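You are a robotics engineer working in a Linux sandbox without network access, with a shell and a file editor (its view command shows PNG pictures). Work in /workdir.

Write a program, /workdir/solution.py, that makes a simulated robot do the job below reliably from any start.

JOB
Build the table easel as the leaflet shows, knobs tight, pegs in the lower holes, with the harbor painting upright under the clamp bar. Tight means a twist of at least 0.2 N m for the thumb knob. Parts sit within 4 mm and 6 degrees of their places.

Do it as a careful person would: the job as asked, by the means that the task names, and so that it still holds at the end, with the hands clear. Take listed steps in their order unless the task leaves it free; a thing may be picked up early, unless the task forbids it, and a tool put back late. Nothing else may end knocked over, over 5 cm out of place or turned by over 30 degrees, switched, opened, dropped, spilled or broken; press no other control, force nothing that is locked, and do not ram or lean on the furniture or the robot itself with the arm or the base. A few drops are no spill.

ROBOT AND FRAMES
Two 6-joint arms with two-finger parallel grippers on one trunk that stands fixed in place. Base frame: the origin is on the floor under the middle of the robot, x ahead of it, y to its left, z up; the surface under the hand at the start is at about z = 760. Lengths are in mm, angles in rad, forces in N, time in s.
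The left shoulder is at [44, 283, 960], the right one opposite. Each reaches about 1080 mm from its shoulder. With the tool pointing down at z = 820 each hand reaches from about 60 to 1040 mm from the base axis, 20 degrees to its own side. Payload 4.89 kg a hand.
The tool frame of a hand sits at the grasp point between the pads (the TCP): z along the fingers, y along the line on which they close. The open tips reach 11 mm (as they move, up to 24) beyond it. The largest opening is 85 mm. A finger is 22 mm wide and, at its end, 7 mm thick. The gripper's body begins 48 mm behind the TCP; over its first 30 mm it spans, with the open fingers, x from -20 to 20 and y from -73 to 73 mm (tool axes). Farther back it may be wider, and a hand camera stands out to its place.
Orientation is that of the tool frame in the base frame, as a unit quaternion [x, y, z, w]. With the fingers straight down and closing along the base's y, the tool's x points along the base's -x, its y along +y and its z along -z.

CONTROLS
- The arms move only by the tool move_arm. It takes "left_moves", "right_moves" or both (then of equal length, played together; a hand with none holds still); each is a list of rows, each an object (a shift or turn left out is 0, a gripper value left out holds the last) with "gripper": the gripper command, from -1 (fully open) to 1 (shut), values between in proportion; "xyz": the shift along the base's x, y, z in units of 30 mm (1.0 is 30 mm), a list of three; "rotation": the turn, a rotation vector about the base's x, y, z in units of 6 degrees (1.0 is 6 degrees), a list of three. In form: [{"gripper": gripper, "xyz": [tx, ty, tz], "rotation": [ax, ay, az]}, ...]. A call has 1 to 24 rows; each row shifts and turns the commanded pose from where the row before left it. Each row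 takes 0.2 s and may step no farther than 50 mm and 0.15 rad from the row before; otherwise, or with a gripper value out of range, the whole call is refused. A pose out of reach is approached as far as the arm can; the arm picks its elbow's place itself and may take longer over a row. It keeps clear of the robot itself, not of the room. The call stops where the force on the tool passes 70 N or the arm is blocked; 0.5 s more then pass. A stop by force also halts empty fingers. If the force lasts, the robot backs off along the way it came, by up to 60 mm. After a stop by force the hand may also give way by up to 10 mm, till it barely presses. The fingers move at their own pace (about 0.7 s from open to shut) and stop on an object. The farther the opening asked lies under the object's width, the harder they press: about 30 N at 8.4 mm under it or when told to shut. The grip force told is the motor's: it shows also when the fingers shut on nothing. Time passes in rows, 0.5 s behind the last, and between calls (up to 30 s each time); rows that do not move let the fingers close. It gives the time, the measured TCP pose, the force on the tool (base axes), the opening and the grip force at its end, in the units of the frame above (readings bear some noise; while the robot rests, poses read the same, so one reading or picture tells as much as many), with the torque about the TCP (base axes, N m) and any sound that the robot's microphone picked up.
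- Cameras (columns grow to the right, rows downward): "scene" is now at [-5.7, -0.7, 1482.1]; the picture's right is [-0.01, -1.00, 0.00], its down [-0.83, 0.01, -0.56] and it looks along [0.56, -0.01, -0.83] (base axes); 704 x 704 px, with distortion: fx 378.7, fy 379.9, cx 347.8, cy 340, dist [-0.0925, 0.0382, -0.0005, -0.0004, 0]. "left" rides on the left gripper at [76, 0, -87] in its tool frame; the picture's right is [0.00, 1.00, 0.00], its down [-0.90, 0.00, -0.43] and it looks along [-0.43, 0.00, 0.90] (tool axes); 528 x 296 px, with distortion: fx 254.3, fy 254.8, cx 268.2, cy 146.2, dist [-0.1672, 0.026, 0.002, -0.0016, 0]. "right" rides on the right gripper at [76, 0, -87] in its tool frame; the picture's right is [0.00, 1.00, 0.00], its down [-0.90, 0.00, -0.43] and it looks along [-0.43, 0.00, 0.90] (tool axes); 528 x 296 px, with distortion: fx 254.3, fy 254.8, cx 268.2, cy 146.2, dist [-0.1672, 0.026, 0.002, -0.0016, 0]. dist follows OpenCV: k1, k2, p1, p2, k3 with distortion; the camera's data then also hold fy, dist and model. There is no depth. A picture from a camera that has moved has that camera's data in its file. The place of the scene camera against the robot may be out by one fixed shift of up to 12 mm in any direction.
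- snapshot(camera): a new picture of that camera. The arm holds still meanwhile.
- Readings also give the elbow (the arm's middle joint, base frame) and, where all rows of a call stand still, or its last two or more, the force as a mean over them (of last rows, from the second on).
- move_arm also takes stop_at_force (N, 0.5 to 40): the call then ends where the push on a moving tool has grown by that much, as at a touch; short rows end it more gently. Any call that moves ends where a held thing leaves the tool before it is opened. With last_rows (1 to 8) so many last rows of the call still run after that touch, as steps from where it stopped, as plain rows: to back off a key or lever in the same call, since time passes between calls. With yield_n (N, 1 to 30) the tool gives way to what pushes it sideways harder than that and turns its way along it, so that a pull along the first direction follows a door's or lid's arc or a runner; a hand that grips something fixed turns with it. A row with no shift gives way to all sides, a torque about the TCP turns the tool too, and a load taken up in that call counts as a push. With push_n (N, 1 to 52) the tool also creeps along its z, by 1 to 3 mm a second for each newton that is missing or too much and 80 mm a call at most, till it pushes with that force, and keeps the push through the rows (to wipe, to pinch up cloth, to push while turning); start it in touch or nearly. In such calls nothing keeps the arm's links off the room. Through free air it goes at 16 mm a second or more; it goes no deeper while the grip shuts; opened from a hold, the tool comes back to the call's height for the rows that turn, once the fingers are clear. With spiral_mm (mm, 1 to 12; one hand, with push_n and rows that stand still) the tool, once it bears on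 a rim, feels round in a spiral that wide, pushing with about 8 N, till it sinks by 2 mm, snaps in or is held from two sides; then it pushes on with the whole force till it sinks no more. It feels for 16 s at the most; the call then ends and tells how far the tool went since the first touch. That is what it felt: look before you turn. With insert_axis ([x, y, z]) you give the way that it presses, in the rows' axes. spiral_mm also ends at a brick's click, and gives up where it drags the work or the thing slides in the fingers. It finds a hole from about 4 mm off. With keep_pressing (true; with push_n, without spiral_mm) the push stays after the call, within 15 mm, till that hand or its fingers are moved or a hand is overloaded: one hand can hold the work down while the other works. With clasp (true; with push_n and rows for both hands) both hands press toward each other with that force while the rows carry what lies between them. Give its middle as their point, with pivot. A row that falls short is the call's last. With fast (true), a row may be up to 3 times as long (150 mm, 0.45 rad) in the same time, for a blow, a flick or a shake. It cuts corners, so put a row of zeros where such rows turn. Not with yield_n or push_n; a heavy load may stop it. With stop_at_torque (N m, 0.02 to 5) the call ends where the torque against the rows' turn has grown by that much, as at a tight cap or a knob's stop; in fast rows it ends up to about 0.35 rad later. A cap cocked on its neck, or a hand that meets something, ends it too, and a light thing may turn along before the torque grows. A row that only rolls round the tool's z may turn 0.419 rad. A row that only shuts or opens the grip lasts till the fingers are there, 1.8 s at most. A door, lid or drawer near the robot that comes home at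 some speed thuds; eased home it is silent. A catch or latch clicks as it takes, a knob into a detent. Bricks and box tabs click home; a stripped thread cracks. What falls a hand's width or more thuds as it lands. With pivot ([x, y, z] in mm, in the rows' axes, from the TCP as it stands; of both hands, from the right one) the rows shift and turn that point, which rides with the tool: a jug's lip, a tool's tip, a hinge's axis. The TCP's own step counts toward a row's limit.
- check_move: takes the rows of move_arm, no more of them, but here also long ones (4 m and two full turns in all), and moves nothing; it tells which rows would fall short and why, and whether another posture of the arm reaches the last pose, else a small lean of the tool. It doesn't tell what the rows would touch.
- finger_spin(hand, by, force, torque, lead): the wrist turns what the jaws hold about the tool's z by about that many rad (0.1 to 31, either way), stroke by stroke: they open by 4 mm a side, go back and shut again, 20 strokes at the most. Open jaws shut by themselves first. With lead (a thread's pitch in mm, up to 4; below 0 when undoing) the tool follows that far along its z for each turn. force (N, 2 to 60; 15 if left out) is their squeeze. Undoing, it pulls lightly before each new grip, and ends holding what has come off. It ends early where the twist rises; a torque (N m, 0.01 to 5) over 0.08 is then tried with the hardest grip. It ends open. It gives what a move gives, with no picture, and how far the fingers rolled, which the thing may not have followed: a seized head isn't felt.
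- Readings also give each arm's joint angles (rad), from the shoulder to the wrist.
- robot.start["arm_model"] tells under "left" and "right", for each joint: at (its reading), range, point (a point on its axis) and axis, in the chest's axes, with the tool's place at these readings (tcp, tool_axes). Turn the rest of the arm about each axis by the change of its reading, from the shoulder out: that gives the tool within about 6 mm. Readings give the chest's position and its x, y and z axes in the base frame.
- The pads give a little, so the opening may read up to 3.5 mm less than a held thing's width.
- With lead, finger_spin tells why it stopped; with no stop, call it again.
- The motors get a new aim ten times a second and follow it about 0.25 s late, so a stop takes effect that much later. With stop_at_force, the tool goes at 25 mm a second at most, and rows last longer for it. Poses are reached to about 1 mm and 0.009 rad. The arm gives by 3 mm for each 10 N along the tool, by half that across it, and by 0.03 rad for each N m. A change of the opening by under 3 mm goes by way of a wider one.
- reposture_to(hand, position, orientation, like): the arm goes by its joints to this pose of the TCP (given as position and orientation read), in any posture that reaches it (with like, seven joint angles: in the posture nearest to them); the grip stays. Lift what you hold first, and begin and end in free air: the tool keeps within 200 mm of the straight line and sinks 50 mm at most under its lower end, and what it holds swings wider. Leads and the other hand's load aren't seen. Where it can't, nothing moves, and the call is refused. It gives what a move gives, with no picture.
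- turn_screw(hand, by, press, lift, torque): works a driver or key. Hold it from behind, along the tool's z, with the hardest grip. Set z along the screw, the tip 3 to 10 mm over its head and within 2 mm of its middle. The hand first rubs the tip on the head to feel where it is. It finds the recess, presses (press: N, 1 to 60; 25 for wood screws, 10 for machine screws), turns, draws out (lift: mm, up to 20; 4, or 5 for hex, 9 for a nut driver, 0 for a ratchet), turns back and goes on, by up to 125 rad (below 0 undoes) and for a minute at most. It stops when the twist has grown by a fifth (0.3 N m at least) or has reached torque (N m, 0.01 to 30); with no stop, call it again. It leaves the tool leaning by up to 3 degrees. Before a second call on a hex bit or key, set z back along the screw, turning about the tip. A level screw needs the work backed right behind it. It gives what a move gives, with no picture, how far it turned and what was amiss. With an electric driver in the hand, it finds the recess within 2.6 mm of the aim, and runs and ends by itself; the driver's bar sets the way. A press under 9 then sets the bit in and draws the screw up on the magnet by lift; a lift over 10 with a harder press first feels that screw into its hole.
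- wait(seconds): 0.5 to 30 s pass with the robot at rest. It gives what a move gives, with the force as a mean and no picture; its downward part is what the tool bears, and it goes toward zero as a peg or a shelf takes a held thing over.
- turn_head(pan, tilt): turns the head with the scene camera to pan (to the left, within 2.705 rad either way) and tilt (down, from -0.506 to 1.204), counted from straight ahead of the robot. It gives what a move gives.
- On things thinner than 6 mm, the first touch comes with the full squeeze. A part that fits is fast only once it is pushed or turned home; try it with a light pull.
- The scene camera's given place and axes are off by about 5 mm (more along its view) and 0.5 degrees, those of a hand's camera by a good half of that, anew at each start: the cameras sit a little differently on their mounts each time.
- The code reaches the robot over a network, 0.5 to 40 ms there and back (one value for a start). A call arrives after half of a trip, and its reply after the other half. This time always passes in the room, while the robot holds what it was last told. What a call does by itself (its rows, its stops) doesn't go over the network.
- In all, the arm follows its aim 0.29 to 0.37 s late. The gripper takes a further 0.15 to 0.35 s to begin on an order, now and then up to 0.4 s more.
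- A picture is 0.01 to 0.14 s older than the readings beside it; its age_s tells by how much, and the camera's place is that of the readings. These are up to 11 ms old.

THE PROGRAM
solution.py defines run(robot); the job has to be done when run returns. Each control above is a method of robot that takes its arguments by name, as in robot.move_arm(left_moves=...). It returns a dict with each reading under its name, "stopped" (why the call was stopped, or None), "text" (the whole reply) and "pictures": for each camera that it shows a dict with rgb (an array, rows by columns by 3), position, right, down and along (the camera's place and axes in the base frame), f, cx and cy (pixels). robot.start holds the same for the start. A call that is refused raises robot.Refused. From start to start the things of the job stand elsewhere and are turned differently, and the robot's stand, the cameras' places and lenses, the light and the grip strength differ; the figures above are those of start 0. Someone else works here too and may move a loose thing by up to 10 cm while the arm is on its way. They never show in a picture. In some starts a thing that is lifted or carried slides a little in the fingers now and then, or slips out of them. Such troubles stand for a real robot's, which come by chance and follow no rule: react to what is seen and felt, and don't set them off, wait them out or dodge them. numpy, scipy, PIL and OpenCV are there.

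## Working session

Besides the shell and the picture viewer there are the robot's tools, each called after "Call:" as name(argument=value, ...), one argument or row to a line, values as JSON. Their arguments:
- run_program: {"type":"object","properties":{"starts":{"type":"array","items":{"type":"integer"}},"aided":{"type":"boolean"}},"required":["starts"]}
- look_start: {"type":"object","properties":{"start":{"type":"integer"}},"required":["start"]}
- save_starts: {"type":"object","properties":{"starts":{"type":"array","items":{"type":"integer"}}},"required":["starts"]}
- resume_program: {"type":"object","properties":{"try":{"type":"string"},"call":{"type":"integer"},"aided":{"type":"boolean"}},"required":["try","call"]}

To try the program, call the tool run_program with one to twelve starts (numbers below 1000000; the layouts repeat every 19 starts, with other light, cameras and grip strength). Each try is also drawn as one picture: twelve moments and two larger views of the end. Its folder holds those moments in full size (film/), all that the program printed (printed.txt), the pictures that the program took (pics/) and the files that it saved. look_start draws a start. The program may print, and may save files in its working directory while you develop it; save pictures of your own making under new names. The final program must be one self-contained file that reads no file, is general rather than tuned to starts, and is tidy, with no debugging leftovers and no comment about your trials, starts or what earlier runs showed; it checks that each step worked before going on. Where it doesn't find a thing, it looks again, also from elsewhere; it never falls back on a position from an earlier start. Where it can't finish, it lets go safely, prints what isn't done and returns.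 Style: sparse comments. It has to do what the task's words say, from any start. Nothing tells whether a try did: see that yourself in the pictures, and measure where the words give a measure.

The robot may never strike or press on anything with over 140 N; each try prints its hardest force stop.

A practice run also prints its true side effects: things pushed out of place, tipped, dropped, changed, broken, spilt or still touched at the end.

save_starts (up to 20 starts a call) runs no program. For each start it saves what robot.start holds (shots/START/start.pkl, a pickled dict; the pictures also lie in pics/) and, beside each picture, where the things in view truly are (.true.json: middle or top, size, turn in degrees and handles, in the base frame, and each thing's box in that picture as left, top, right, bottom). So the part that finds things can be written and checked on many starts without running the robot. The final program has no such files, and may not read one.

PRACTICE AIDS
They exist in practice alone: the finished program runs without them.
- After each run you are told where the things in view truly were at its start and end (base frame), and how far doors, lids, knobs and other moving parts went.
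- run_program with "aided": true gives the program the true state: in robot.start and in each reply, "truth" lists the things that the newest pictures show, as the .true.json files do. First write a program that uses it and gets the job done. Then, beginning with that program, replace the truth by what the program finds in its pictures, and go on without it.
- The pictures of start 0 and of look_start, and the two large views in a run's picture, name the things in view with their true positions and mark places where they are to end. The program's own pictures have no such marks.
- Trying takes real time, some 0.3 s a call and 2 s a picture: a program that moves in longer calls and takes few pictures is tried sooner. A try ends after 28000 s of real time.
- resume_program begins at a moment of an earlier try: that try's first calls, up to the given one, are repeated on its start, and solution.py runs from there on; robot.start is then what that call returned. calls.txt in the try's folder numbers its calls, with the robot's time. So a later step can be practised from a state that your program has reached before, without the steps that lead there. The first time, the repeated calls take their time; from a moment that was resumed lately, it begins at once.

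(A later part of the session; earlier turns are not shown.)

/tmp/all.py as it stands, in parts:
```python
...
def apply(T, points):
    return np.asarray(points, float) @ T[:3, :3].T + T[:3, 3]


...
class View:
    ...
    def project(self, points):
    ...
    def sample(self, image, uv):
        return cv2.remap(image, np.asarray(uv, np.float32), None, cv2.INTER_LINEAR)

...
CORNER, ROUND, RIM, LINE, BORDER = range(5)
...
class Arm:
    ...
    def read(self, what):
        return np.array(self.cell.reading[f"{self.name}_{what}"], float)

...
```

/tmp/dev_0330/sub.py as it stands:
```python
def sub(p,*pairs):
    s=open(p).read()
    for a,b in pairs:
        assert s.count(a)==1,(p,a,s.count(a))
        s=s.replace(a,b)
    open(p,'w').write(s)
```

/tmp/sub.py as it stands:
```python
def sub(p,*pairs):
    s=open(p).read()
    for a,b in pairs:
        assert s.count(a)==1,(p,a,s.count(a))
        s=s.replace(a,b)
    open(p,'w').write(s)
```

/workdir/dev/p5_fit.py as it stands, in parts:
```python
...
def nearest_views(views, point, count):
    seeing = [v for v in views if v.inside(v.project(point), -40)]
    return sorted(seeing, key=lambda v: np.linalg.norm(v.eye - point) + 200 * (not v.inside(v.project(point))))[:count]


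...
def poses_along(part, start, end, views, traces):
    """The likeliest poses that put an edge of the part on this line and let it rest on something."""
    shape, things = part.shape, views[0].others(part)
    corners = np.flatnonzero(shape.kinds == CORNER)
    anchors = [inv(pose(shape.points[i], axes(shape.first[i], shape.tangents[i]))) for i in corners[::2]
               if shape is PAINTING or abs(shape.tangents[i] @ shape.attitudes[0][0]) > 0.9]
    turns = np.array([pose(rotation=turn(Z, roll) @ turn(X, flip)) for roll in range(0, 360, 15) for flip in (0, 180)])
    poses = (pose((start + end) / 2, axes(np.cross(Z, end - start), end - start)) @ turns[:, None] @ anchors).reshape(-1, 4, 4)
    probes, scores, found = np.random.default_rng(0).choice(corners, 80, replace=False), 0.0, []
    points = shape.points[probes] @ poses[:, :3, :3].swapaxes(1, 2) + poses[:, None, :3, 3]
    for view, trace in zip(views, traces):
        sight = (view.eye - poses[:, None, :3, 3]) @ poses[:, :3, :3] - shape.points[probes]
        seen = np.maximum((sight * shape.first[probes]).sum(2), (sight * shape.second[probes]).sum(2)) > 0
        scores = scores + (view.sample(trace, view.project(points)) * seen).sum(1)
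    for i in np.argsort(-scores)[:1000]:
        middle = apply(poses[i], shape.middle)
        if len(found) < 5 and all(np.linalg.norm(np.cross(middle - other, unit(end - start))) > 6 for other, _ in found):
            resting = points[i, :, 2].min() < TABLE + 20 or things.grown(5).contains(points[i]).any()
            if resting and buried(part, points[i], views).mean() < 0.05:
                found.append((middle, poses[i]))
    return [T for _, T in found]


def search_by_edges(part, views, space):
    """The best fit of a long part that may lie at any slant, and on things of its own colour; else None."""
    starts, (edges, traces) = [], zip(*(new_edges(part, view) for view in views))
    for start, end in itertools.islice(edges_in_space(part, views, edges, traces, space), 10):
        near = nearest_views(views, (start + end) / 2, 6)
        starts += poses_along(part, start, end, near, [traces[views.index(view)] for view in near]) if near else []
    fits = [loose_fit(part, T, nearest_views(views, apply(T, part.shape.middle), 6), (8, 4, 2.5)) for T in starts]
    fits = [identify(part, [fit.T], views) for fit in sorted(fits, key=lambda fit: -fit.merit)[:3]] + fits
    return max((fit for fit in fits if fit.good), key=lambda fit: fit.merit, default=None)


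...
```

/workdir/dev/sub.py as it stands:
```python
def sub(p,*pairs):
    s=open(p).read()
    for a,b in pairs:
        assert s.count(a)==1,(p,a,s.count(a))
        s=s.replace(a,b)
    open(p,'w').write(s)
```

View /tmp/m.png

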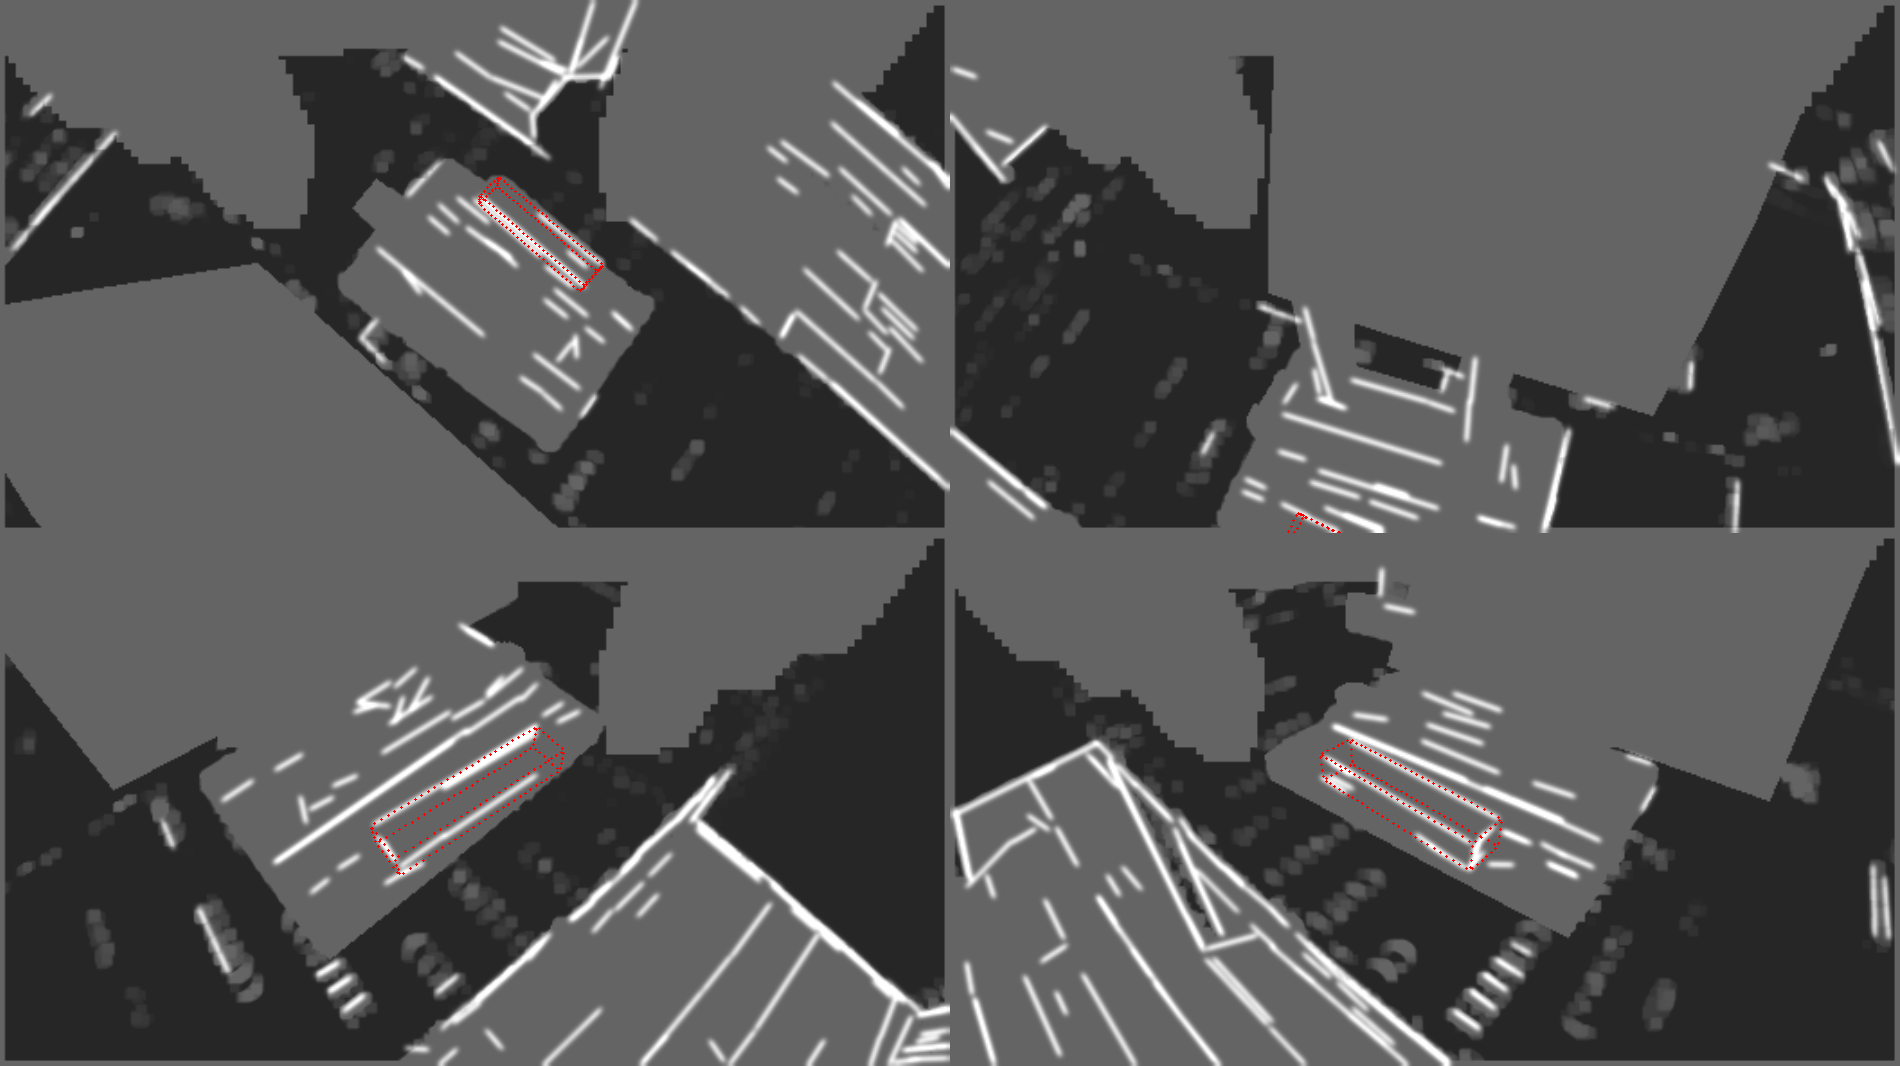

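```bash
cd /workdir; export OMP_NUM_THREADS=1; cat > /tmp/e7.py <<'E'
exec(open('dev/sub.py').read())
sub('dev/p5_fit.py',
('''    probes, scores, found = np.random.default_rng(0).choice(corners, 80, replace=False), 0.0, []
''','''    probes, scores, found = np.random.default_rng(0).choice(len(shape.points), 110, replace=False), 0.0, []
'''),
('''        seen = np.maximum((sight * shape.first[probes]).sum(2), (sight * shape.second[probes]).sum(2)) > 0
        scores = scores + (view.sample(trace, view.project(points)) * seen).sum(1)
''','''        first, second = ((sight * normals[probes]).sum(2) > 0 for normals in (shape.first, shape.second))
        seen = first | second & (shape.kinds[probes] == CORNER)
        scores = scores + ((view.sample(trace, view.project(points)) - 0.15) * seen).sum(1)
'''),
('''nearest_views(views, apply(T, part.shape.middle), 6), (8, 4, 2.5)) for T in starts]''','''nearest_views(views, apply(T, part.shape.middle), 6), (6, 3)) for T in starts]'''))
E
python /tmp/e7.py; (python dev/t_edges.py top27 paint27 clamp31 top31 ledge37 top37 > /tmp/a.txt &  python dev/t_edges.py rail37 post37 ledge31 paint31 clamp27; wait; cat /tmp/a.txt)
```

```text
rail37 4 0.49 0.43 merit 300 len 1180 [655.47 -53.86 806.6 ] place [655.61 -52.79 807.21] 33.9s
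post37 4 None place [678.64 -98.8  911.93] 27.4s
ledge31 4 None place [755.12  -3.08 878.06] 26.7s
paint31 4 None place [762.21  -4.47 933.05] 22.2s
clamp27 4 None place [769.16 106.82 775.  ] 25.2s
top27 4 0.56 0.48 merit 75 len 291 [662.67  99.79 789.78] place [700. 100. 775.] 15.2s
paint27 4 0.78 0.75 merit 782 len 1615 [ 788.04 -103.64  782.57] place [ 779.06 -136.74  775.  ] 22.4s
clamp31 4 0.62 0.61 merit 637 len 1783 [ 698.92 -117.41  800.04] place [ 715.26 -153.66  775.  ] 24.0s
top31 4 0.70 0.70 merit 356 len 875 [633.35  77.01 787.08] place [677.96 117.24 775.  ] 17.0s
ledge37 4 0.81 0.76 merit 942 len 1514 [842.78 245.45 772.72] place [700.57 229.02 775.  ] 31.7s
top37 4 0.81 0.79 merit 1098 len 1609 [777.62 -57.95 769.67] place [715.42 -56.06 775.  ] 20.8s
```

```bash
cd /workdir && wc -l dev/p*.py && ls runs | tail -20
```

```text
   171 dev/p1_geom.py
   126 dev/p2_kin.py
   209 dev/p3_view.py
   245 dev/p4_shape.py
   312 dev/p5_fit.py
   263 dev/p6_arm.py
   263 dev/p7_cell.py
   349 dev/p8_grasp.py
   369 dev/p9_job.py
  2307 total
005_start18
005_start4
005_start6
005_start7
006_start0
007_start0
008_start0
009_start0
010_start0
011_start0
012_start0
013_start20
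013_start22
013_start32
013_start35
014_start35
015_start27
015_start31
015_start33
015_start37
```

```bash
cd /workdir && cat dev/p7_cell.py
```

```text
# ---------------------------------------------------------------- what is known of the table

# Survey targets (ahead of the leaflet's foot, to the hand's side) with the camera's heading, lean and distance.
SURVEY = [(-150, 130, 0, 10, 340), (-150, 400, 0, 10, 340), (-190, 440, -90, 25, 290), (-200, 480, 0, 55, 260),
          (-190, 440, 90, 35, 270), (-220, 130, 55, 35, 300)]
RESTING = (3, 3, 2, 3, 3, 3)


class Part:
    def __init__(self, name, shape):
        self.name, self.shape, self.T = name, shape, None
        self.carried, self.failures, self.placed, self.lost = [], [], False, False

    @property
    def middle(self):
        return apply(self.T, self.shape.middle)

    def family(self):
        return [self] + [member for part in self.carried for member in part.family()]

    def solid(self):
        return sum((part.shape.solid.at(part.T) for part in self.family()), Boxes())

    def points_near(self, focus, radius):
        shape = self.shape
        points = apply(self.T, shape.points + 0.8 * (shape.first + shape.second))
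        distances = np.linalg.norm(points - focus, axis=1)
        points = points[distances <= max(radius, np.sort(distances)[30])]
        return points[np.linspace(0, len(points) - 1, 45).astype(int)]

    def move(self, T):
        """Sets the pose, and takes along what is mounted on the part."""
        change = T @ inv(self.T)
        for part in self.family():
            part.T = rigid(change @ part.T)


def level(T, shape, height):
    """The pose of a shape that lies flat at this height, with its front toward the robot."""
    yaw = (heading(T[:3, 0]) + 180) % 180 - 180
    return pose(vec(*apply(T, shape.middle)[:2], height), turn(Z, yaw))


class Cell:
    def __init__(self, robot):
        self.robot, self.reading = robot, robot.start
        self.arms = {name: Arm(self, name) for name in ("left", "right")}
        self.leaflet, self.boards, self.fixtures = Part("leaflet", LEAFLET), [], Boxes()
        self.unknown = box((380, 1500), (-1000, 1000), (TABLE, TABLE + 70))
        self.base, self.rail, self.ledge = Part("base", BASE), Part("socket rail", RAIL), Part("ledge", LEDGE)
        self.clamp, self.top = Part("clamp bar", CLAMP), Part("top rail", TOP)
        self.painting = Part("painting", PAINTING)
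        self.posts, self.pegs, self.knobs = ([Part(name, shape) for _ in range(2)] for name, shape in (
            ("post", POST), ("peg", PEG), ("knob", KNOB)))
        self.parts = [self.base, self.rail, self.ledge, *self.posts, self.top, self.clamp, self.painting,
                      *self.pegs, *self.knobs]

    def call(self, name, **arguments):
        try:
            reply = getattr(self.robot, name)(**arguments)
        except self.robot.Refused as refusal:
            for arm in self.arms.values():
                arm.aim = arm.tool
            raise Trouble(f"{name} was refused ({refusal})") from refusal
        if "left_position" in reply:
            self.reading = reply
        for arm in self.arms.values():
            if arm.held:
                arm.held.move(arm.tool @ arm.grip)
        return reply

    def obstacles(self, without=(), table=True):
        things = self.unknown + self.fixtures
        if table:
            things += box((380, 1500), (-1000, 1000), (TABLE - 100, TABLE))
        if self.leaflet.T is not None:
            surroundings = (box((-900, 900), (55, 700), (0, 28)) + box((-900, 900), (190, 700), (0, 400))
                            + box((830, 1000), (-900, 700), (-300, 900)))
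            things += (LEAFLET.solid.grown(4) + surroundings).at(self.leaflet.T)
        return sum((part.shape.solid.at(part.T) for part in self.known(without)), things)

    def known(self, without=()):
        left_out = [member for part in self.parts if part.lost or part in without for member in part.family()]
        return [part for part in self.parts if part.T is not None and part not in left_out]

    def things(self):
        return {part: part.shape.opaque.at(part.T) for part in self.known() + [self.leaflet]}

    def snap(self, *arms):
        self.call("wait", seconds=0.5)
        views = []
        for arm in self.arms.values():
            arm.confirm_hold()
        for arm in arms:
            picture = self.call("snapshot", camera=arm.name)["pictures"][arm.name]
            blockers = (pads(arm.width) + linkage(arm.width)).at(arm.tool).grown(1.2) + arm.other.solid().grown(2)
            views.append(View(picture, arm.camera, blockers, self.things()))
        return views

    def find_leaflet(self):
        for pan, tilt in ((0.0, 0.8), (0.3, 0.7), (-0.3, 0.7)):
            self.call("turn_head", pan=pan, tilt=tilt)
            view = View(self.call("snapshot", camera="scene")["pictures"]["scene"], Camera(), Boxes(), {})
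            learn_cloth([view])
            self.leaflet.T = find_leaflet(view)
            if self.leaflet.T is not None:
                return view
        raise Trouble("the leaflet that marks the workplace was not found")

    def sweep(self, arm, swing=0):
        """Pictures of this arm's half of the table."""
        views = []
        for ahead, aside, yaw, tilt, distance in SURVEY:
            target = apply(self.leaflet.T, (-aside * arm.side, ahead + swing, 0))
            if arm.travel_to_any([looking_at(target, swing - yaw * arm.side, tilt, distance)]):
                views += self.snap(arm)
        arm.park()
        return views

    def table(self):
        x, y = self.leaflet.T[:2, 3]
        return (x - 430, x + 130), (y - 760, y + 760)

    def survey(self):
        for arm in self.arms.values():
            arm.open_to(85)
            arm.park()
        scene, views = self.find_leaflet(), []
        for arm in self.arms.values():
            own = []
            for swing in (0, 25, -25):
                own += self.sweep(arm, swing)
                learn_cloth(own)
                if calibrate(own):
                    break
            views += own
        self.leaflet.T = Fit(self.leaflet, self.leaflet.T, views + [scene], (15, 15, 1, 1, 0.5, 2), (14, 8, 4)).T
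        boards, found = [Part("board", BOARD) for _ in range(2)], {}
        for part in self.parts + boards:
            for swing in (30, -30, None):
                for view in views:
                    view.things.update(found)
                fit = search(part, views, *self.table())
                log("search", part.name, fit and vec(fit.support, fit.weakest, *apply(fit.T, part.shape.middle)))
                if fit or swing is None:
                    break
                views += [view for arm in self.arms.values() for view in self.sweep(arm, swing)]
            if not fit:
                raise Trouble(f"the {part.name} was not found")
            part.T = level(fit.T, BOARD, TABLE) if part.shape is BOARD else fit.T
            found[part] = part.shape.opaque.at(part.T)
        boards.sort(key=lambda board: np.linalg.norm(board.middle - self.painting.middle))
        for board, rests in zip(boards, (KNOB_BOARD_RESTS, POST_BOARD_RESTS)):
            self.fixtures += (BOARD.solid + rests).at(board.T)
            self.boards.append(board.T)
        self.unknown = Boxes()

    def viewpoints(self, arm, parts, focus, distance, radius, unlike=(), avoid=Boxes(), hidden=Boxes(), normal=Z):
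        """Tool poses for pictures of the parts near the focus, best first, from other sides than the eyes given."""
        groups = [part.points_near(focus, radius) for part in parts]
        points, firsts = np.vstack(groups), np.cumsum([0] + [len(group) for group in groups[:-1]])
        things, hiding = arm.surroundings() + avoid.grown(14), sum(self.things().values(), arm.other.solid() + hidden)
        goals, counts, angles, efforts = [], [], [], []
        for yaw, tilt, farther in itertools.product(range(-180, 180, 20), (15, 35, 52, 68), (1.0, 1.3, 1.7)):
            goal = looking_at(focus, yaw, tilt, distance * farther)
            q = arm.chain.solve(goal)
            if arm.chain.margin(q) < 0.15 or arm.clearance(goal, things, 85, q) < 18:
                continue
            camera = goal @ MOUNT
            local = apply(inv(camera), points)
            seen = (np.abs(local[:, :2]) < local[:, 2:] * (1.1, 0.56)).all(1)
            seen &= ~(hiding + (pads(85) + linkage(85)).at(goal)).hides(camera[:3, 3], points)
            goals.append(goal)
            counts.append(np.add.reduceat(seen.astype(float), firsts))
            angles.append(min([angle_between(focus - eye, camera[:3, 2]) for eye in unlike] + [55]) / 55)
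            efforts.append(np.abs(q - arm.joints).sum() / 25 + 0.6 * (farther - 1) + 0.1 * (tilt > 60)
                           + 0.15 * (abs(yaw) > 110 and tilt > 20) + ramp(angle_between(-camera[:3, 2], normal), 58, 100))
        if not goals:
            return []
        shares = (np.array(counts) / np.maximum(np.max(counts, 0), 1)).mean(1)
        return [goals[i] for i in np.argsort(efforts - shares * (0.6 + np.array(angles)))]

    def look(self, arm, parts, focus, distance, radius, count=2, normal=Z):
        views = []
        if arm.width < 80:
            arm.open_to(85)
        for _ in range(count):
            eyes = [view.eye for view in views]
            if arm.travel_to_any(self.viewpoints(arm, parts, focus, distance, radius, eyes, normal=normal)):
                views += self.snap(arm)
        return views

    def track(self, part, views, spread=RESTING, about=None):
        """Follows a small shift of the part; tells whether it is still about where it was."""
        fit = Fit(part, part.T, views, spread, (10, 5, 2.5), about)
        log("track", part.name, fit, part.T)
        if fit.good:
            part.move(fit.T)
        return fit.good

    def holder(self, part):
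        return next((arm for arm in self.arms.values() if arm.held is part), None)

    def free_arm(self, point):
        return max((arm for arm in self.arms.values() if not arm.held), key=lambda arm: arm.side * point[1])

    def examine(self, part):
        """Takes a close look at a loose part; tells whether it is about where it was thought to be."""
        size, arm = (part.shape.high - part.shape.low).max(), self.free_arm(part.middle)
        part.lost = False
        arm.other.park()
        views = self.look(arm, [part], part.middle, 165 + size / 5, size, 3 if part.shape is KNOB else 2)
        fit = Fit(part, part.T, views, RESTING, (10, 5, 2.5))
        log("track", part.name, fit, part.T)
        if views and not part.carried:
            rival = identify(part, [part.middle], heading(part.T[:3, :3] @ part.shape.attitudes[0].T @ X), views)
            log("rival", part.name, rival, part.T, fit.merit, rival.merit)
            if rival.good and (not fit.good or rival.merit > 1.08 * fit.merit + 10):
                fit = rival
        part.lost = not fit.good
        if fit.good:
            part.move(right_way_up(fit.T, views) if part is self.painting else fit.T)
        return fit.good

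    def candidates(self, part, views, x, y):
        """Fits of the part in this stretch of the table, then on the base; each is left out once it is given."""
        on_base = [view.without(self.base) for view in views if self.base is not part and part.shape.filling != "wood"]
        for pictures, lifts in ((views, (2, 14)), (views, (2, 14)), (on_base, (BASE_HEIGHT,))):
            fit = search(part, pictures, x, y, lifts)
            log("refind", part.name, fit, part.T)
            if fit and fit.length > 90:
                yield fit
                for view in views + on_base:
                    view.things[Part("decoy", part.shape)] = part.shape.solid.at(fit.T).grown(3)

    def refind(self, part):
        """Looks for a part that has been moved or has fallen: first nearby, then all over the table."""
        for arm in self.arms.values():
            arm.park()
        part.lost, views, corners = True, [], part.solid().corners()
        place, low, high = vec(*part.middle[:2], TABLE + 15), corners.min(0) - 100, corners.max(0) + 100
        if high[2] > TABLE + 250 and part.carried:
            self.unknown = box((low[0], high[0]), (low[1], high[1]), (TABLE, high[2] - 100))
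        for stage in range(3):
            part.move(lying(part.shape, place, part.shape.attitudes[0]))
            if stage == 0:
                views += self.look(self.free_arm(place), [part], place, 320, 200, 4)
            for arm in self.arms.values() if stage else ():
                arm.other.park()
                views += [] if arm.held else self.sweep(arm, 30 * (stage - 1))
            for fit in self.candidates(part, views, *(self.table() if stage else place[:2, None] + (-260, 260))):
                part.move(fit.T)
                self.unknown = Boxes()
                if self.examine(part):
                    return
        part.move(lying(part.shape, place, part.shape.attitudes[0]))
        raise Trouble(f"the {part.name} is not to be found")

    def inspect(self, part):
        if part.lost or not self.examine(part):
            self.refind(part)
```

```bash
cd /workdir && cat dev/p5_fit.py
```

```text
# ---------------------------------------------------------------- fitting a shape to pictures

CHANNELS = np.array([[0.3, 0.5, 0.2], [2.0, -2.0, 0.0], [0.0, -1.6, 1.6]], np.float32).T


def edge_evidence(part, T, view, reach):
    """Looks across each visible edge point for steps in colour; offsets are in pixels, outward."""
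    shape, eye = part.shape, apply(inv(T), view.eye)
    sight = eye - shape.points
    distance = np.linalg.norm(sight, axis=1)
    sight /= distance[:, None]
    pixel = distance / view.K[0, 0]
    turned = np.column_stack([(sight * shape.first).sum(1), (sight * shape.second).sum(1)])
    outline = (turned[:, 0] > 0) != (turned[:, 1] > 0)
    crease = (turned * shape.widths > 4 * pixel[:, None]).all(1)
    across = np.cross(shape.tangents, sight)
    seen = np.select([shape.kinds == CORNER, shape.kinds == ROUND], [outline | crease, outline], turned[:, 0] > 0.3)
    i = np.flatnonzero(seen & (np.linalg.norm(across, axis=1) > 0.4))
    i = i[view.inside(view.project(apply(T, shape.points[i])), 5)]
    i = i[~shape.opaque.hides(eye, shape.points[i] + 0.3 * (shape.first[i] + shape.second[i]))]
    i = i[~(view.blockers + view.others(part)).hides(view.eye, apply(T, shape.points[i] + 2.5 * sight[i]))]
    if len(i) < 3:
        return None
    points, pixel, kinds = shape.points[i], pixel[i], shape.kinds[i]
    across = across[i] / np.linalg.norm(across[i], axis=1)[:, None]
    outward = shape.second[i] + shape.first[i] * (kinds < RIM)[:, None]
    across *= np.sign((across * outward).sum(1))[:, None]
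    along = shape.tangents[i] * np.minimum(shape.lengths[i] / 3, 2 * pixel)[:, None]
    uv, uv_out, uv_on = view.project(apply(T, np.stack([points, points + across * pixel[:, None], points + along])))
    offsets = np.arange(-reach - 2.5, reach + 2.6, 0.5)
    line = uv[:, None] + (uv_out - uv)[:, None] * offsets[:, None]
    profile = sum(view.sample(view.rgb, line + k * (uv_on - uv)[:, None]) for k in (-1, 0, 1)) @ CHANNELS / 3
    like = np.zeros(line.shape[:2], np.float32)
    for colour in np.unique(shape.colours[i]):
        these = shape.colours[i] == colour
        like[these] = view.sample(view.likeness(list(COLOURS)[int(colour)]), line[these])
    change = profile[:, 4:] - profile[:, :-4]
    slope = np.linalg.norm(change, axis=2) / (profile[:, :, 0].mean(1, keepdims=True) + 10)
    before, here, after = slope[:, 2:-4], slope[:, 3:-3], slope[:, 4:-2]
    at = offsets[5:-5] + 0.25 * (before - after) / np.minimum(before + after - 2 * here, -1e-6)
    strength = ((here >= before) & (here > after)) * here ** 2 / (here ** 2 + 0.12 ** 2)
    within, beyond = 0.1 + 0.9 * like[:, :-10], like[:, 10:]
    role = np.where(kinds == CORNER, np.where(outline[i], ROUND, CORNER), kinds)[:, None]
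    strength *= np.select([role == ROUND, role == RIM, role == CORNER, role == BORDER],
                          [within * (1 - 0.3 * beyond), within * np.where(change[:, 3:-3, 0] < 0, 1, 0.5),
                           0.8 * within * beyond, within * (1 - 0.8 * beyond)], 0.8)
    behind = view.others(part, shape.colour).hides(view.eye, apply(T, points + 2 * across - 150 * sight[i]))
    telling = np.where(role[:, 0] == ROUND, 1 - 0.75 * behind, role[:, 0] != CORNER)
    return points, across, pixel, np.clip(at, -reach - 1, reach + 1), strength, role[:, 0], shape.lengths[i] / pixel, telling


class Fit:
    """A part's pose as found in pictures, with how well they bear it out."""

    def __init__(self, part, start, views, spread, reaches=(8, 4, 2.5), about=None):
        """spread is the doubt in start, in mm along and degrees about the axes of a frame on the part."""
        self.T, self.proof = start, part.shape.proof
        self.support = self.weakest = self.merit = self.length = 0.0
        prior = np.diag(1 / np.r_[spread[:3], np.radians(spread[3:])] ** 2)
        about = pose(part.shape.middle) if about is None else about
        for reach in reaches:
            found = [e for e in (edge_evidence(part, self.T, view, reach) for view in views) if e]
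            if not found:
                return
            points, across, pixel, at, strength, role, lengths, telling = map(np.concatenate, zip(*found))
            pull = across @ about[:3, :3]
            levers = np.hstack([pull, np.cross(apply(inv(about), points), pull)]) / pixel[:, None]
            moved = inv(start @ about) @ self.T @ about
            moved, step = np.r_[moved[:3, 3], rotvec(moved[:3, :3])], np.zeros(6)
            trust = np.minimum(lengths / 4, 1) * np.choose(role.astype(int), [0.4, 1, 1.5, 0.7, 1.2])
            for blur in np.geomspace(reach / 1.8, max(0.7, reach / 5), 7):
                near = strength * np.exp(-0.5 * ((at - (levers @ step)[:, None]) / blur) ** 2)
                total = near.sum(1) + 1e-9
                weights = trust * total / (total + 0.2) / max(1.0, blur) ** 2
                step = np.linalg.solve(levers.T @ (levers * weights[:, None]) + prior,
                                       levers.T @ (weights * (near * at).sum(1) / total) - prior @ moved)
            self.T = self.T @ about @ small(step) @ inv(about)
        slop = np.maximum(1.0, part.shape.slop / pixel)[:, None]
        match = (strength * np.exp(-0.5 * ((at - (levers @ step)[:, None]) / slop) ** 2)).max(1)
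        lengths = lengths * telling
        self.length = lengths.sum()
        self.support = match @ lengths / max(self.length, 1e-6)
        self.merit = (match - 0.3) @ (lengths * np.where(role >= RIM, 2, 1))
        shares = across ** 4 * lengths[:, None]
        self.weakest = ((match @ shares + 10 * self.support) / (shares.sum(0) + 10)).min()

    @property
    def good(self):
        return self.length > 30 and self.support > self.proof and self.weakest > 0.7 * self.proof

    @property
    def refuted(self):
        return self.length > 60 and min(self.support, 1.7 * self.weakest) < 0.7 * self.proof


def colour_map(part, views, grid):
    """How far the views agree that the points of the grid have the part's colour, leaving out what is known."""
    total = weights = np.zeros(grid.shape[:2])
    for view in views:
        uv = view.project(grid)
        free = view.uncovered(part) * view.clear_of(view.others(part), grid[0, 0, 2] - 2)
        weight = view.sample(free, uv) * 250 ** 2 / ((grid - view.eye) ** 2).sum(-1)
        total, weights = total + weight * view.sample(view.likeness(part.shape.filling), uv), weights + weight
    return (total / (weights + 0.05)).astype(np.float32) ** 2


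def blobs(evidence, grid, length, width, count):
    """The best places and headings for a rectangle of this size that is filled inside and empty around."""
    step = grid[1, 0, 0] - grid[0, 0, 0]
    half = int(length / 2 / step) + 8
    i, j = np.mgrid[-half:half + 1, -half:half + 1] * step
    best, yaws = np.full(evidence.shape, -1.0), np.zeros(evidence.shape)
    for yaw in np.arange(0, 180, 4 if length > 60 else 20):
        c, s = np.cos(np.radians(yaw)), np.sin(np.radians(yaw))
        u, v = np.abs(c * i + s * j) - length / 2, np.abs(c * j - s * i) - width / 2
        zones = (u < -1) & (v < -1), (u < 0) & (v > 2) & (v < 9), (v < 0) & (u > 1) & (u < 10)
        kernel = sum(share * zone / zone.sum() for share, zone in zip((1, -0.5, -0.5), zones))
        score = cv2.filter2D(evidence, -1, kernel.astype(np.float32), borderType=cv2.BORDER_CONSTANT)
        yaws[score > best] = yaw
        best = np.maximum(best, score)
    found = []
    for _ in range(count):
        at = np.unravel_index(best.argmax(), best.shape)
        if best[at] < max([0.15] + [0.6 * score for score, _, _ in found]):
            break
        found.append((best[at], grid[at], yaws[at]))
        best[np.linalg.norm(grid - grid[at], axis=-1) < max(20, width)] = -1
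    return found


def nearest_views(views, point, count):
    seeing = [v for v in views if v.inside(v.project(point), -40)]
    return sorted(seeing, key=lambda v: np.linalg.norm(v.eye - point) + 200 * (not v.inside(v.project(point))))[:count]


def lying(shape, middle, rotation):
    return pose(middle - rotation @ shape.middle, rotation)


def right_way_up(T, views):
    """The painting's pose, turned so that its sea, the bluest band of the picture, is at the bottom."""
    band, blueness = level_grid((-60, 60), (16, 32), 4, 3.0), 0.0
    turned = T @ pose(rotation=turn(Z, 180))
    for view in nearest_views(views, T[:3, 3], 4):
        red, blue, _ = view.tones()
        spots = [view.project(apply(frame, band)) for frame in (T, turned)]
        seen = view.sample(view.unblocked(), spots[0]) * view.sample(view.unblocked(), spots[1])
        blueness += (seen * (view.sample(blue - red, spots[0]) - view.sample(blue - red, spots[1]))).sum()
    return turned if blueness > 0 else T


def densest(part, near, views):
    """The point near here on which the views agree as the heart of a small thing of the part's colour."""
    cloud = near + np.array(list(itertools.product(np.arange(-27, 28, 2.0), repeat=3)))
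    colour, score = part.shape.colour, 0.0
    for view in views:
        blurred = cv2.GaussianBlur(view.likeness(colour) * view.uncovered(part), (0, 0),
                                   7 * view.K[0, 0] / np.linalg.norm(view.eye - near))
        score = score + view.sample(blurred, view.project(cloud).reshape(28, -1, 2)).ravel()
    return cloud[score.argmax()]


def buried(part, points, views):
    """Which of the points lie under the table or inside a known thing."""
    return (points[:, 2] < TABLE - 4 - part.shape.size / 50) | views[0].others(part).grown(-4).contains(points)


def loose_fit(part, T, views, reaches):
    fit = Fit(part, T, views, (10, 10, 10, 12, 12, 12), reaches)
    if views and buried(part, apply(fit.T, part.shape.points), views).mean() > 0.04:
        fit.support, fit.merit = 0.0, fit.merit - 0.3 * fit.length
    return fit


def identify(part, starts, views):
    """The best fit among all the ways in which the part may lie at about these poses."""
    shape, views = part.shape, nearest_views(views, apply(starts[0], part.shape.middle), 6)
    rough = max((loose_fit(part, T, views, (10, 5, 3)) for T in starts), key=lambda fit: fit.merit)
    middles, along = [apply(rough.T, shape.middle)], rough.T[:3, :3] @ shape.attitudes[0].T @ X
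    frame = turn(Z, heading(along)) @ turn(Y, (angle_between(along, Z) - 90) * (shape.size > 60))
    if shape is KNOB and views:
        middles.append(densest(part, middles[0], views))
    fits = sorted((loose_fit(part, lying(shape, middle, frame @ attitude), views, (6, 3))
                   for middle in middles for attitude in shape.attitudes), key=lambda fit: -fit.merit)
    return max((loose_fit(part, fit.T, views, (4, 2.5)) for fit in fits[:4]), key=lambda fit: fit.merit)


def search(part, views, x, y, lifts=(2, 14)):
    """The part's best fit in this stretch of the table, apart from the things that are known; else None."""
    shape = part.shape
    length, width, height = np.abs(shape.attitudes[0]) @ (shape.high - shape.low)
    grid = level_grid(x, y, TABLE + np.mean(lifts) + min(height, 24) / 2, 2.0)
    best, best_worth = None, 0.0
    for score, place, yaw in blobs(colour_map(part, views, grid), grid, length, width, 3):
        middles = [vec(*place[:2], TABLE + lift + height / 2) for lift in lifts]
        fit = identify(part, [lying(shape, middle, turn(Z, yaw) @ shape.attitudes[0]) for middle in middles], views)
        if fit.good and fit.merit * score > best_worth:
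            best, best_worth = fit, fit.merit * score
    if best and shape is PAINTING:
        best.T = right_way_up(best.T, views)
    return best


def samples(ends, count=9):
    return np.linspace(ends[..., 0, :], ends[..., 1, :], count, axis=-2)


def drawn(view, lines, thickness):
    picture = np.zeros(view.size[::-1], np.uint8)
    cv2.polylines(picture, (16 * lines[view.inside(lines, -30).all(1)]).astype(np.int32), False, 255, thickness, cv2.LINE_AA, 4)
    return picture.astype(np.float32) / 255


def new_edges(part, view):
    """The straight edges that touch the part's colour and belong to no known thing, and a map of nearness to them."""
    detector, logs = cv2.createLineSegmentDetector(quant=1.2), np.log(view.rgb + 12)
    levels = 110 * (logs.mean(2) - 3.2), 128 + 150 * (logs[..., 0] - logs[..., 2] - 0.4)
    found = [detector.detect(np.clip(level, 0, 255).astype(np.uint8))[0] for level in levels]
    edges = np.vstack([[[[0, 0, 1, 1]]]] + [lines for lines in found if lines is not None]).reshape(-1, 2, 2)
    hidden = 1 - view.unblocked() * view.clear_of(view.others(part, LEAFLET.colour))
    known = hidden.copy()
    for thing in set(view.things) - {part}:
        shape = thing.shape
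        seen = ~view.others(part).hides(view.eye, apply(thing.T, shape.points + 0.5 * (shape.first + shape.second)))
        step = shape.tangents * shape.lengths[:, None] / 2
        known += drawn(view, view.project(apply(thing.T, np.stack([shape.points - step, shape.points + step], 1)[seen])), 3)
    spots, spans = samples(edges), edges[:, 1] - edges[:, 0]
    lengths = np.linalg.norm(spans, axis=1)
    across = (spans[:, ::-1] * (2, -2) / lengths[:, None])[:, None]
    contrast = np.abs((view.sample(logs, spots + across) - view.sample(logs, spots - across)).mean(1)).max(1)
    coloured = cv2.dilate(view.likeness(part.shape.colour), np.ones((5, 5)))
    edges = edges[(lengths > 12) & (contrast > 0.07) & (view.sample(np.minimum(known, 1), spots).mean(1) < 0.7)
                  & (view.sample(coloured, spots).mean(1) > 0.6)]
    nearness = np.minimum(2.2 * cv2.GaussianBlur(drawn(view, edges, 1), (0, 0), 1.3), 1)
    return edges, nearness - 0.4 * (1 - coloured) * view.unblocked() * view.clear_of(view.others(part))


def edges_in_space(part, views, edges, traces, space):
    """The lines in this space on which most views agree, the best first."""
    rays = {view: view.rays(ends).reshape(-1, 2, 3) @ view.T[:3, :3].T for view, ends in zip(views, edges) if len(ends)}
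    planes = {view: np.cross(ends[:, 0], ends[:, 1]) for view, ends in rays.items()}
    lines = [np.zeros((0, 2, 3))]
    for a, b in itertools.permutations(rays, 2):
        depths = (planes[b] @ (b.eye - a.eye))[:, None, None] / (np.einsum("jk,iek->jie", planes[b], rays[a]) + 1e-12)
        lines.append((a.eye + depths[..., None] * rays[a])[(depths > 100).all(2)])
    lines = np.vstack(lines)
    lines = lines[space.contains(lines[:, 0]) & space.contains(lines[:, 1])]
    lengths = np.linalg.norm(lines[:, 1] - lines[:, 0], axis=1)
    keep = (lengths > 25) & (lengths < part.shape.size + 10) & ~views[0].others(part).grown(3).contains(lines.mean(1))
    lines, lengths = lines[keep][:30000], lengths[keep][:30000]
    if len(lines):
        votes = sum(view.sample(trace, view.project(samples(lines))).mean(1) for view, trace in zip(views, traces))
        worth = (votes - 1.5) * np.sqrt(lengths)
        while worth.max() > 0:
            start, end = lines[worth.argmax()]
            worth[np.linalg.norm(np.cross(lines - start, unit(end - start)), axis=2).max(1) < 8] = 0
            yield start, end


def poses_along(part, start, end, views, traces):
    """The likeliest poses that put an edge of the part on this line and let it rest on something."""
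    shape, things = part.shape, views[0].others(part)
    corners = np.flatnonzero(shape.kinds == CORNER)
    anchors = [inv(pose(shape.points[i], axes(shape.first[i], shape.tangents[i]))) for i in corners[::2]
               if shape is PAINTING or abs(shape.tangents[i] @ shape.attitudes[0][0]) > 0.9]
    turns = np.array([pose(rotation=turn(Z, roll) @ turn(X, flip)) for roll in range(0, 360, 15) for flip in (0, 180)])
    poses = (pose((start + end) / 2, axes(np.cross(Z, end - start), end - start)) @ turns[:, None] @ anchors).reshape(-1, 4, 4)
    probes, scores, found = np.random.default_rng(0).choice(len(shape.points), 110, replace=False), 0.0, []
    points = shape.points[probes] @ poses[:, :3, :3].swapaxes(1, 2) + poses[:, None, :3, 3]
    for view, trace in zip(views, traces):
        sight = (view.eye - poses[:, None, :3, 3]) @ poses[:, :3, :3] - shape.points[probes]
        first, second = ((sight * normals[probes]).sum(2) > 0 for normals in (shape.first, shape.second))
        seen = first | second & (shape.kinds[probes] == CORNER)
        scores = scores + ((view.sample(trace, view.project(points)) - 0.15) * seen).sum(1)
    for i in np.argsort(-scores)[:1000]:
        middle = apply(poses[i], shape.middle)
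        if len(found) < 5 and all(np.linalg.norm(np.cross(middle - other, unit(end - start))) > 6 for other, _ in found):
            resting = points[i, :, 2].min() < TABLE + 20 or things.grown(5).contains(points[i]).any()
            if resting and buried(part, points[i], views).mean() < 0.05:
                found.append((middle, poses[i]))
    return [T for _, T in found]


def search_by_edges(part, views, space):
    """The best fit of a long part that may lie at any slant, and on things of its own colour; else None."""
    starts, (edges, traces) = [], zip(*(new_edges(part, view) for view in views))
    for start, end in itertools.islice(edges_in_space(part, views, edges, traces, space), 10):
        near = nearest_views(views, (start + end) / 2, 6)
        starts += poses_along(part, start, end, near, [traces[views.index(view)] for view in near]) if near else []
    fits = [loose_fit(part, T, nearest_views(views, apply(T, part.shape.middle), 6), (6, 3)) for T in starts]
    fits = [identify(part, [fit.T], views) for fit in sorted(fits, key=lambda fit: -fit.merit)[:3]] + fits
    return max((fit for fit in fits if fit.good), key=lambda fit: fit.merit, default=None)


def find_leaflet(view):
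    """The standing sheet, by its outline in the scene picture."""
    slope = turn(X, -27)
    across, up = np.linspace(-195, 195, 16), np.linspace(15, 282, 10)
    outline = [(u, v, 0, out) for u in across for v, out in ((0, -1), (297, 1))]
    outline += [(u, v, out, 0) for v in up for u, out in ((-210, -1), (210, 1))]
    inner, outer = (np.array([slope @ vec(u + k * du, 0, v + k * dv) for u, v, du, dv in outline]) for k in (-6, 6))
    places = level_grid((600, 1150), (-350, 350), TABLE + 6, 6.0).reshape(-1, 1, 3)
    light, best = np.log(cv2.GaussianBlur(view.rgb[..., 1], (0, 0), 1.0) + 4), (0.0, None)
    for yaw in range(-102, -77, 4):
        a, b = (view.project(places + points @ turn(Z, yaw).T) for points in (inner, outer))
        step = np.clip(view.sample(light, a) - view.sample(light, b), -0.3, 0.3)
        scores = (np.maximum(step, -0.5 * step) * view.sample(view.likeness("white"), a)).mean(1)
        if scores.max() > best[0]:
            best = scores.max(), pose(places[scores.argmax(), 0] - 6 * Z, turn(Z, yaw))
    return best[1] if best[0] > 0.08 else None
```

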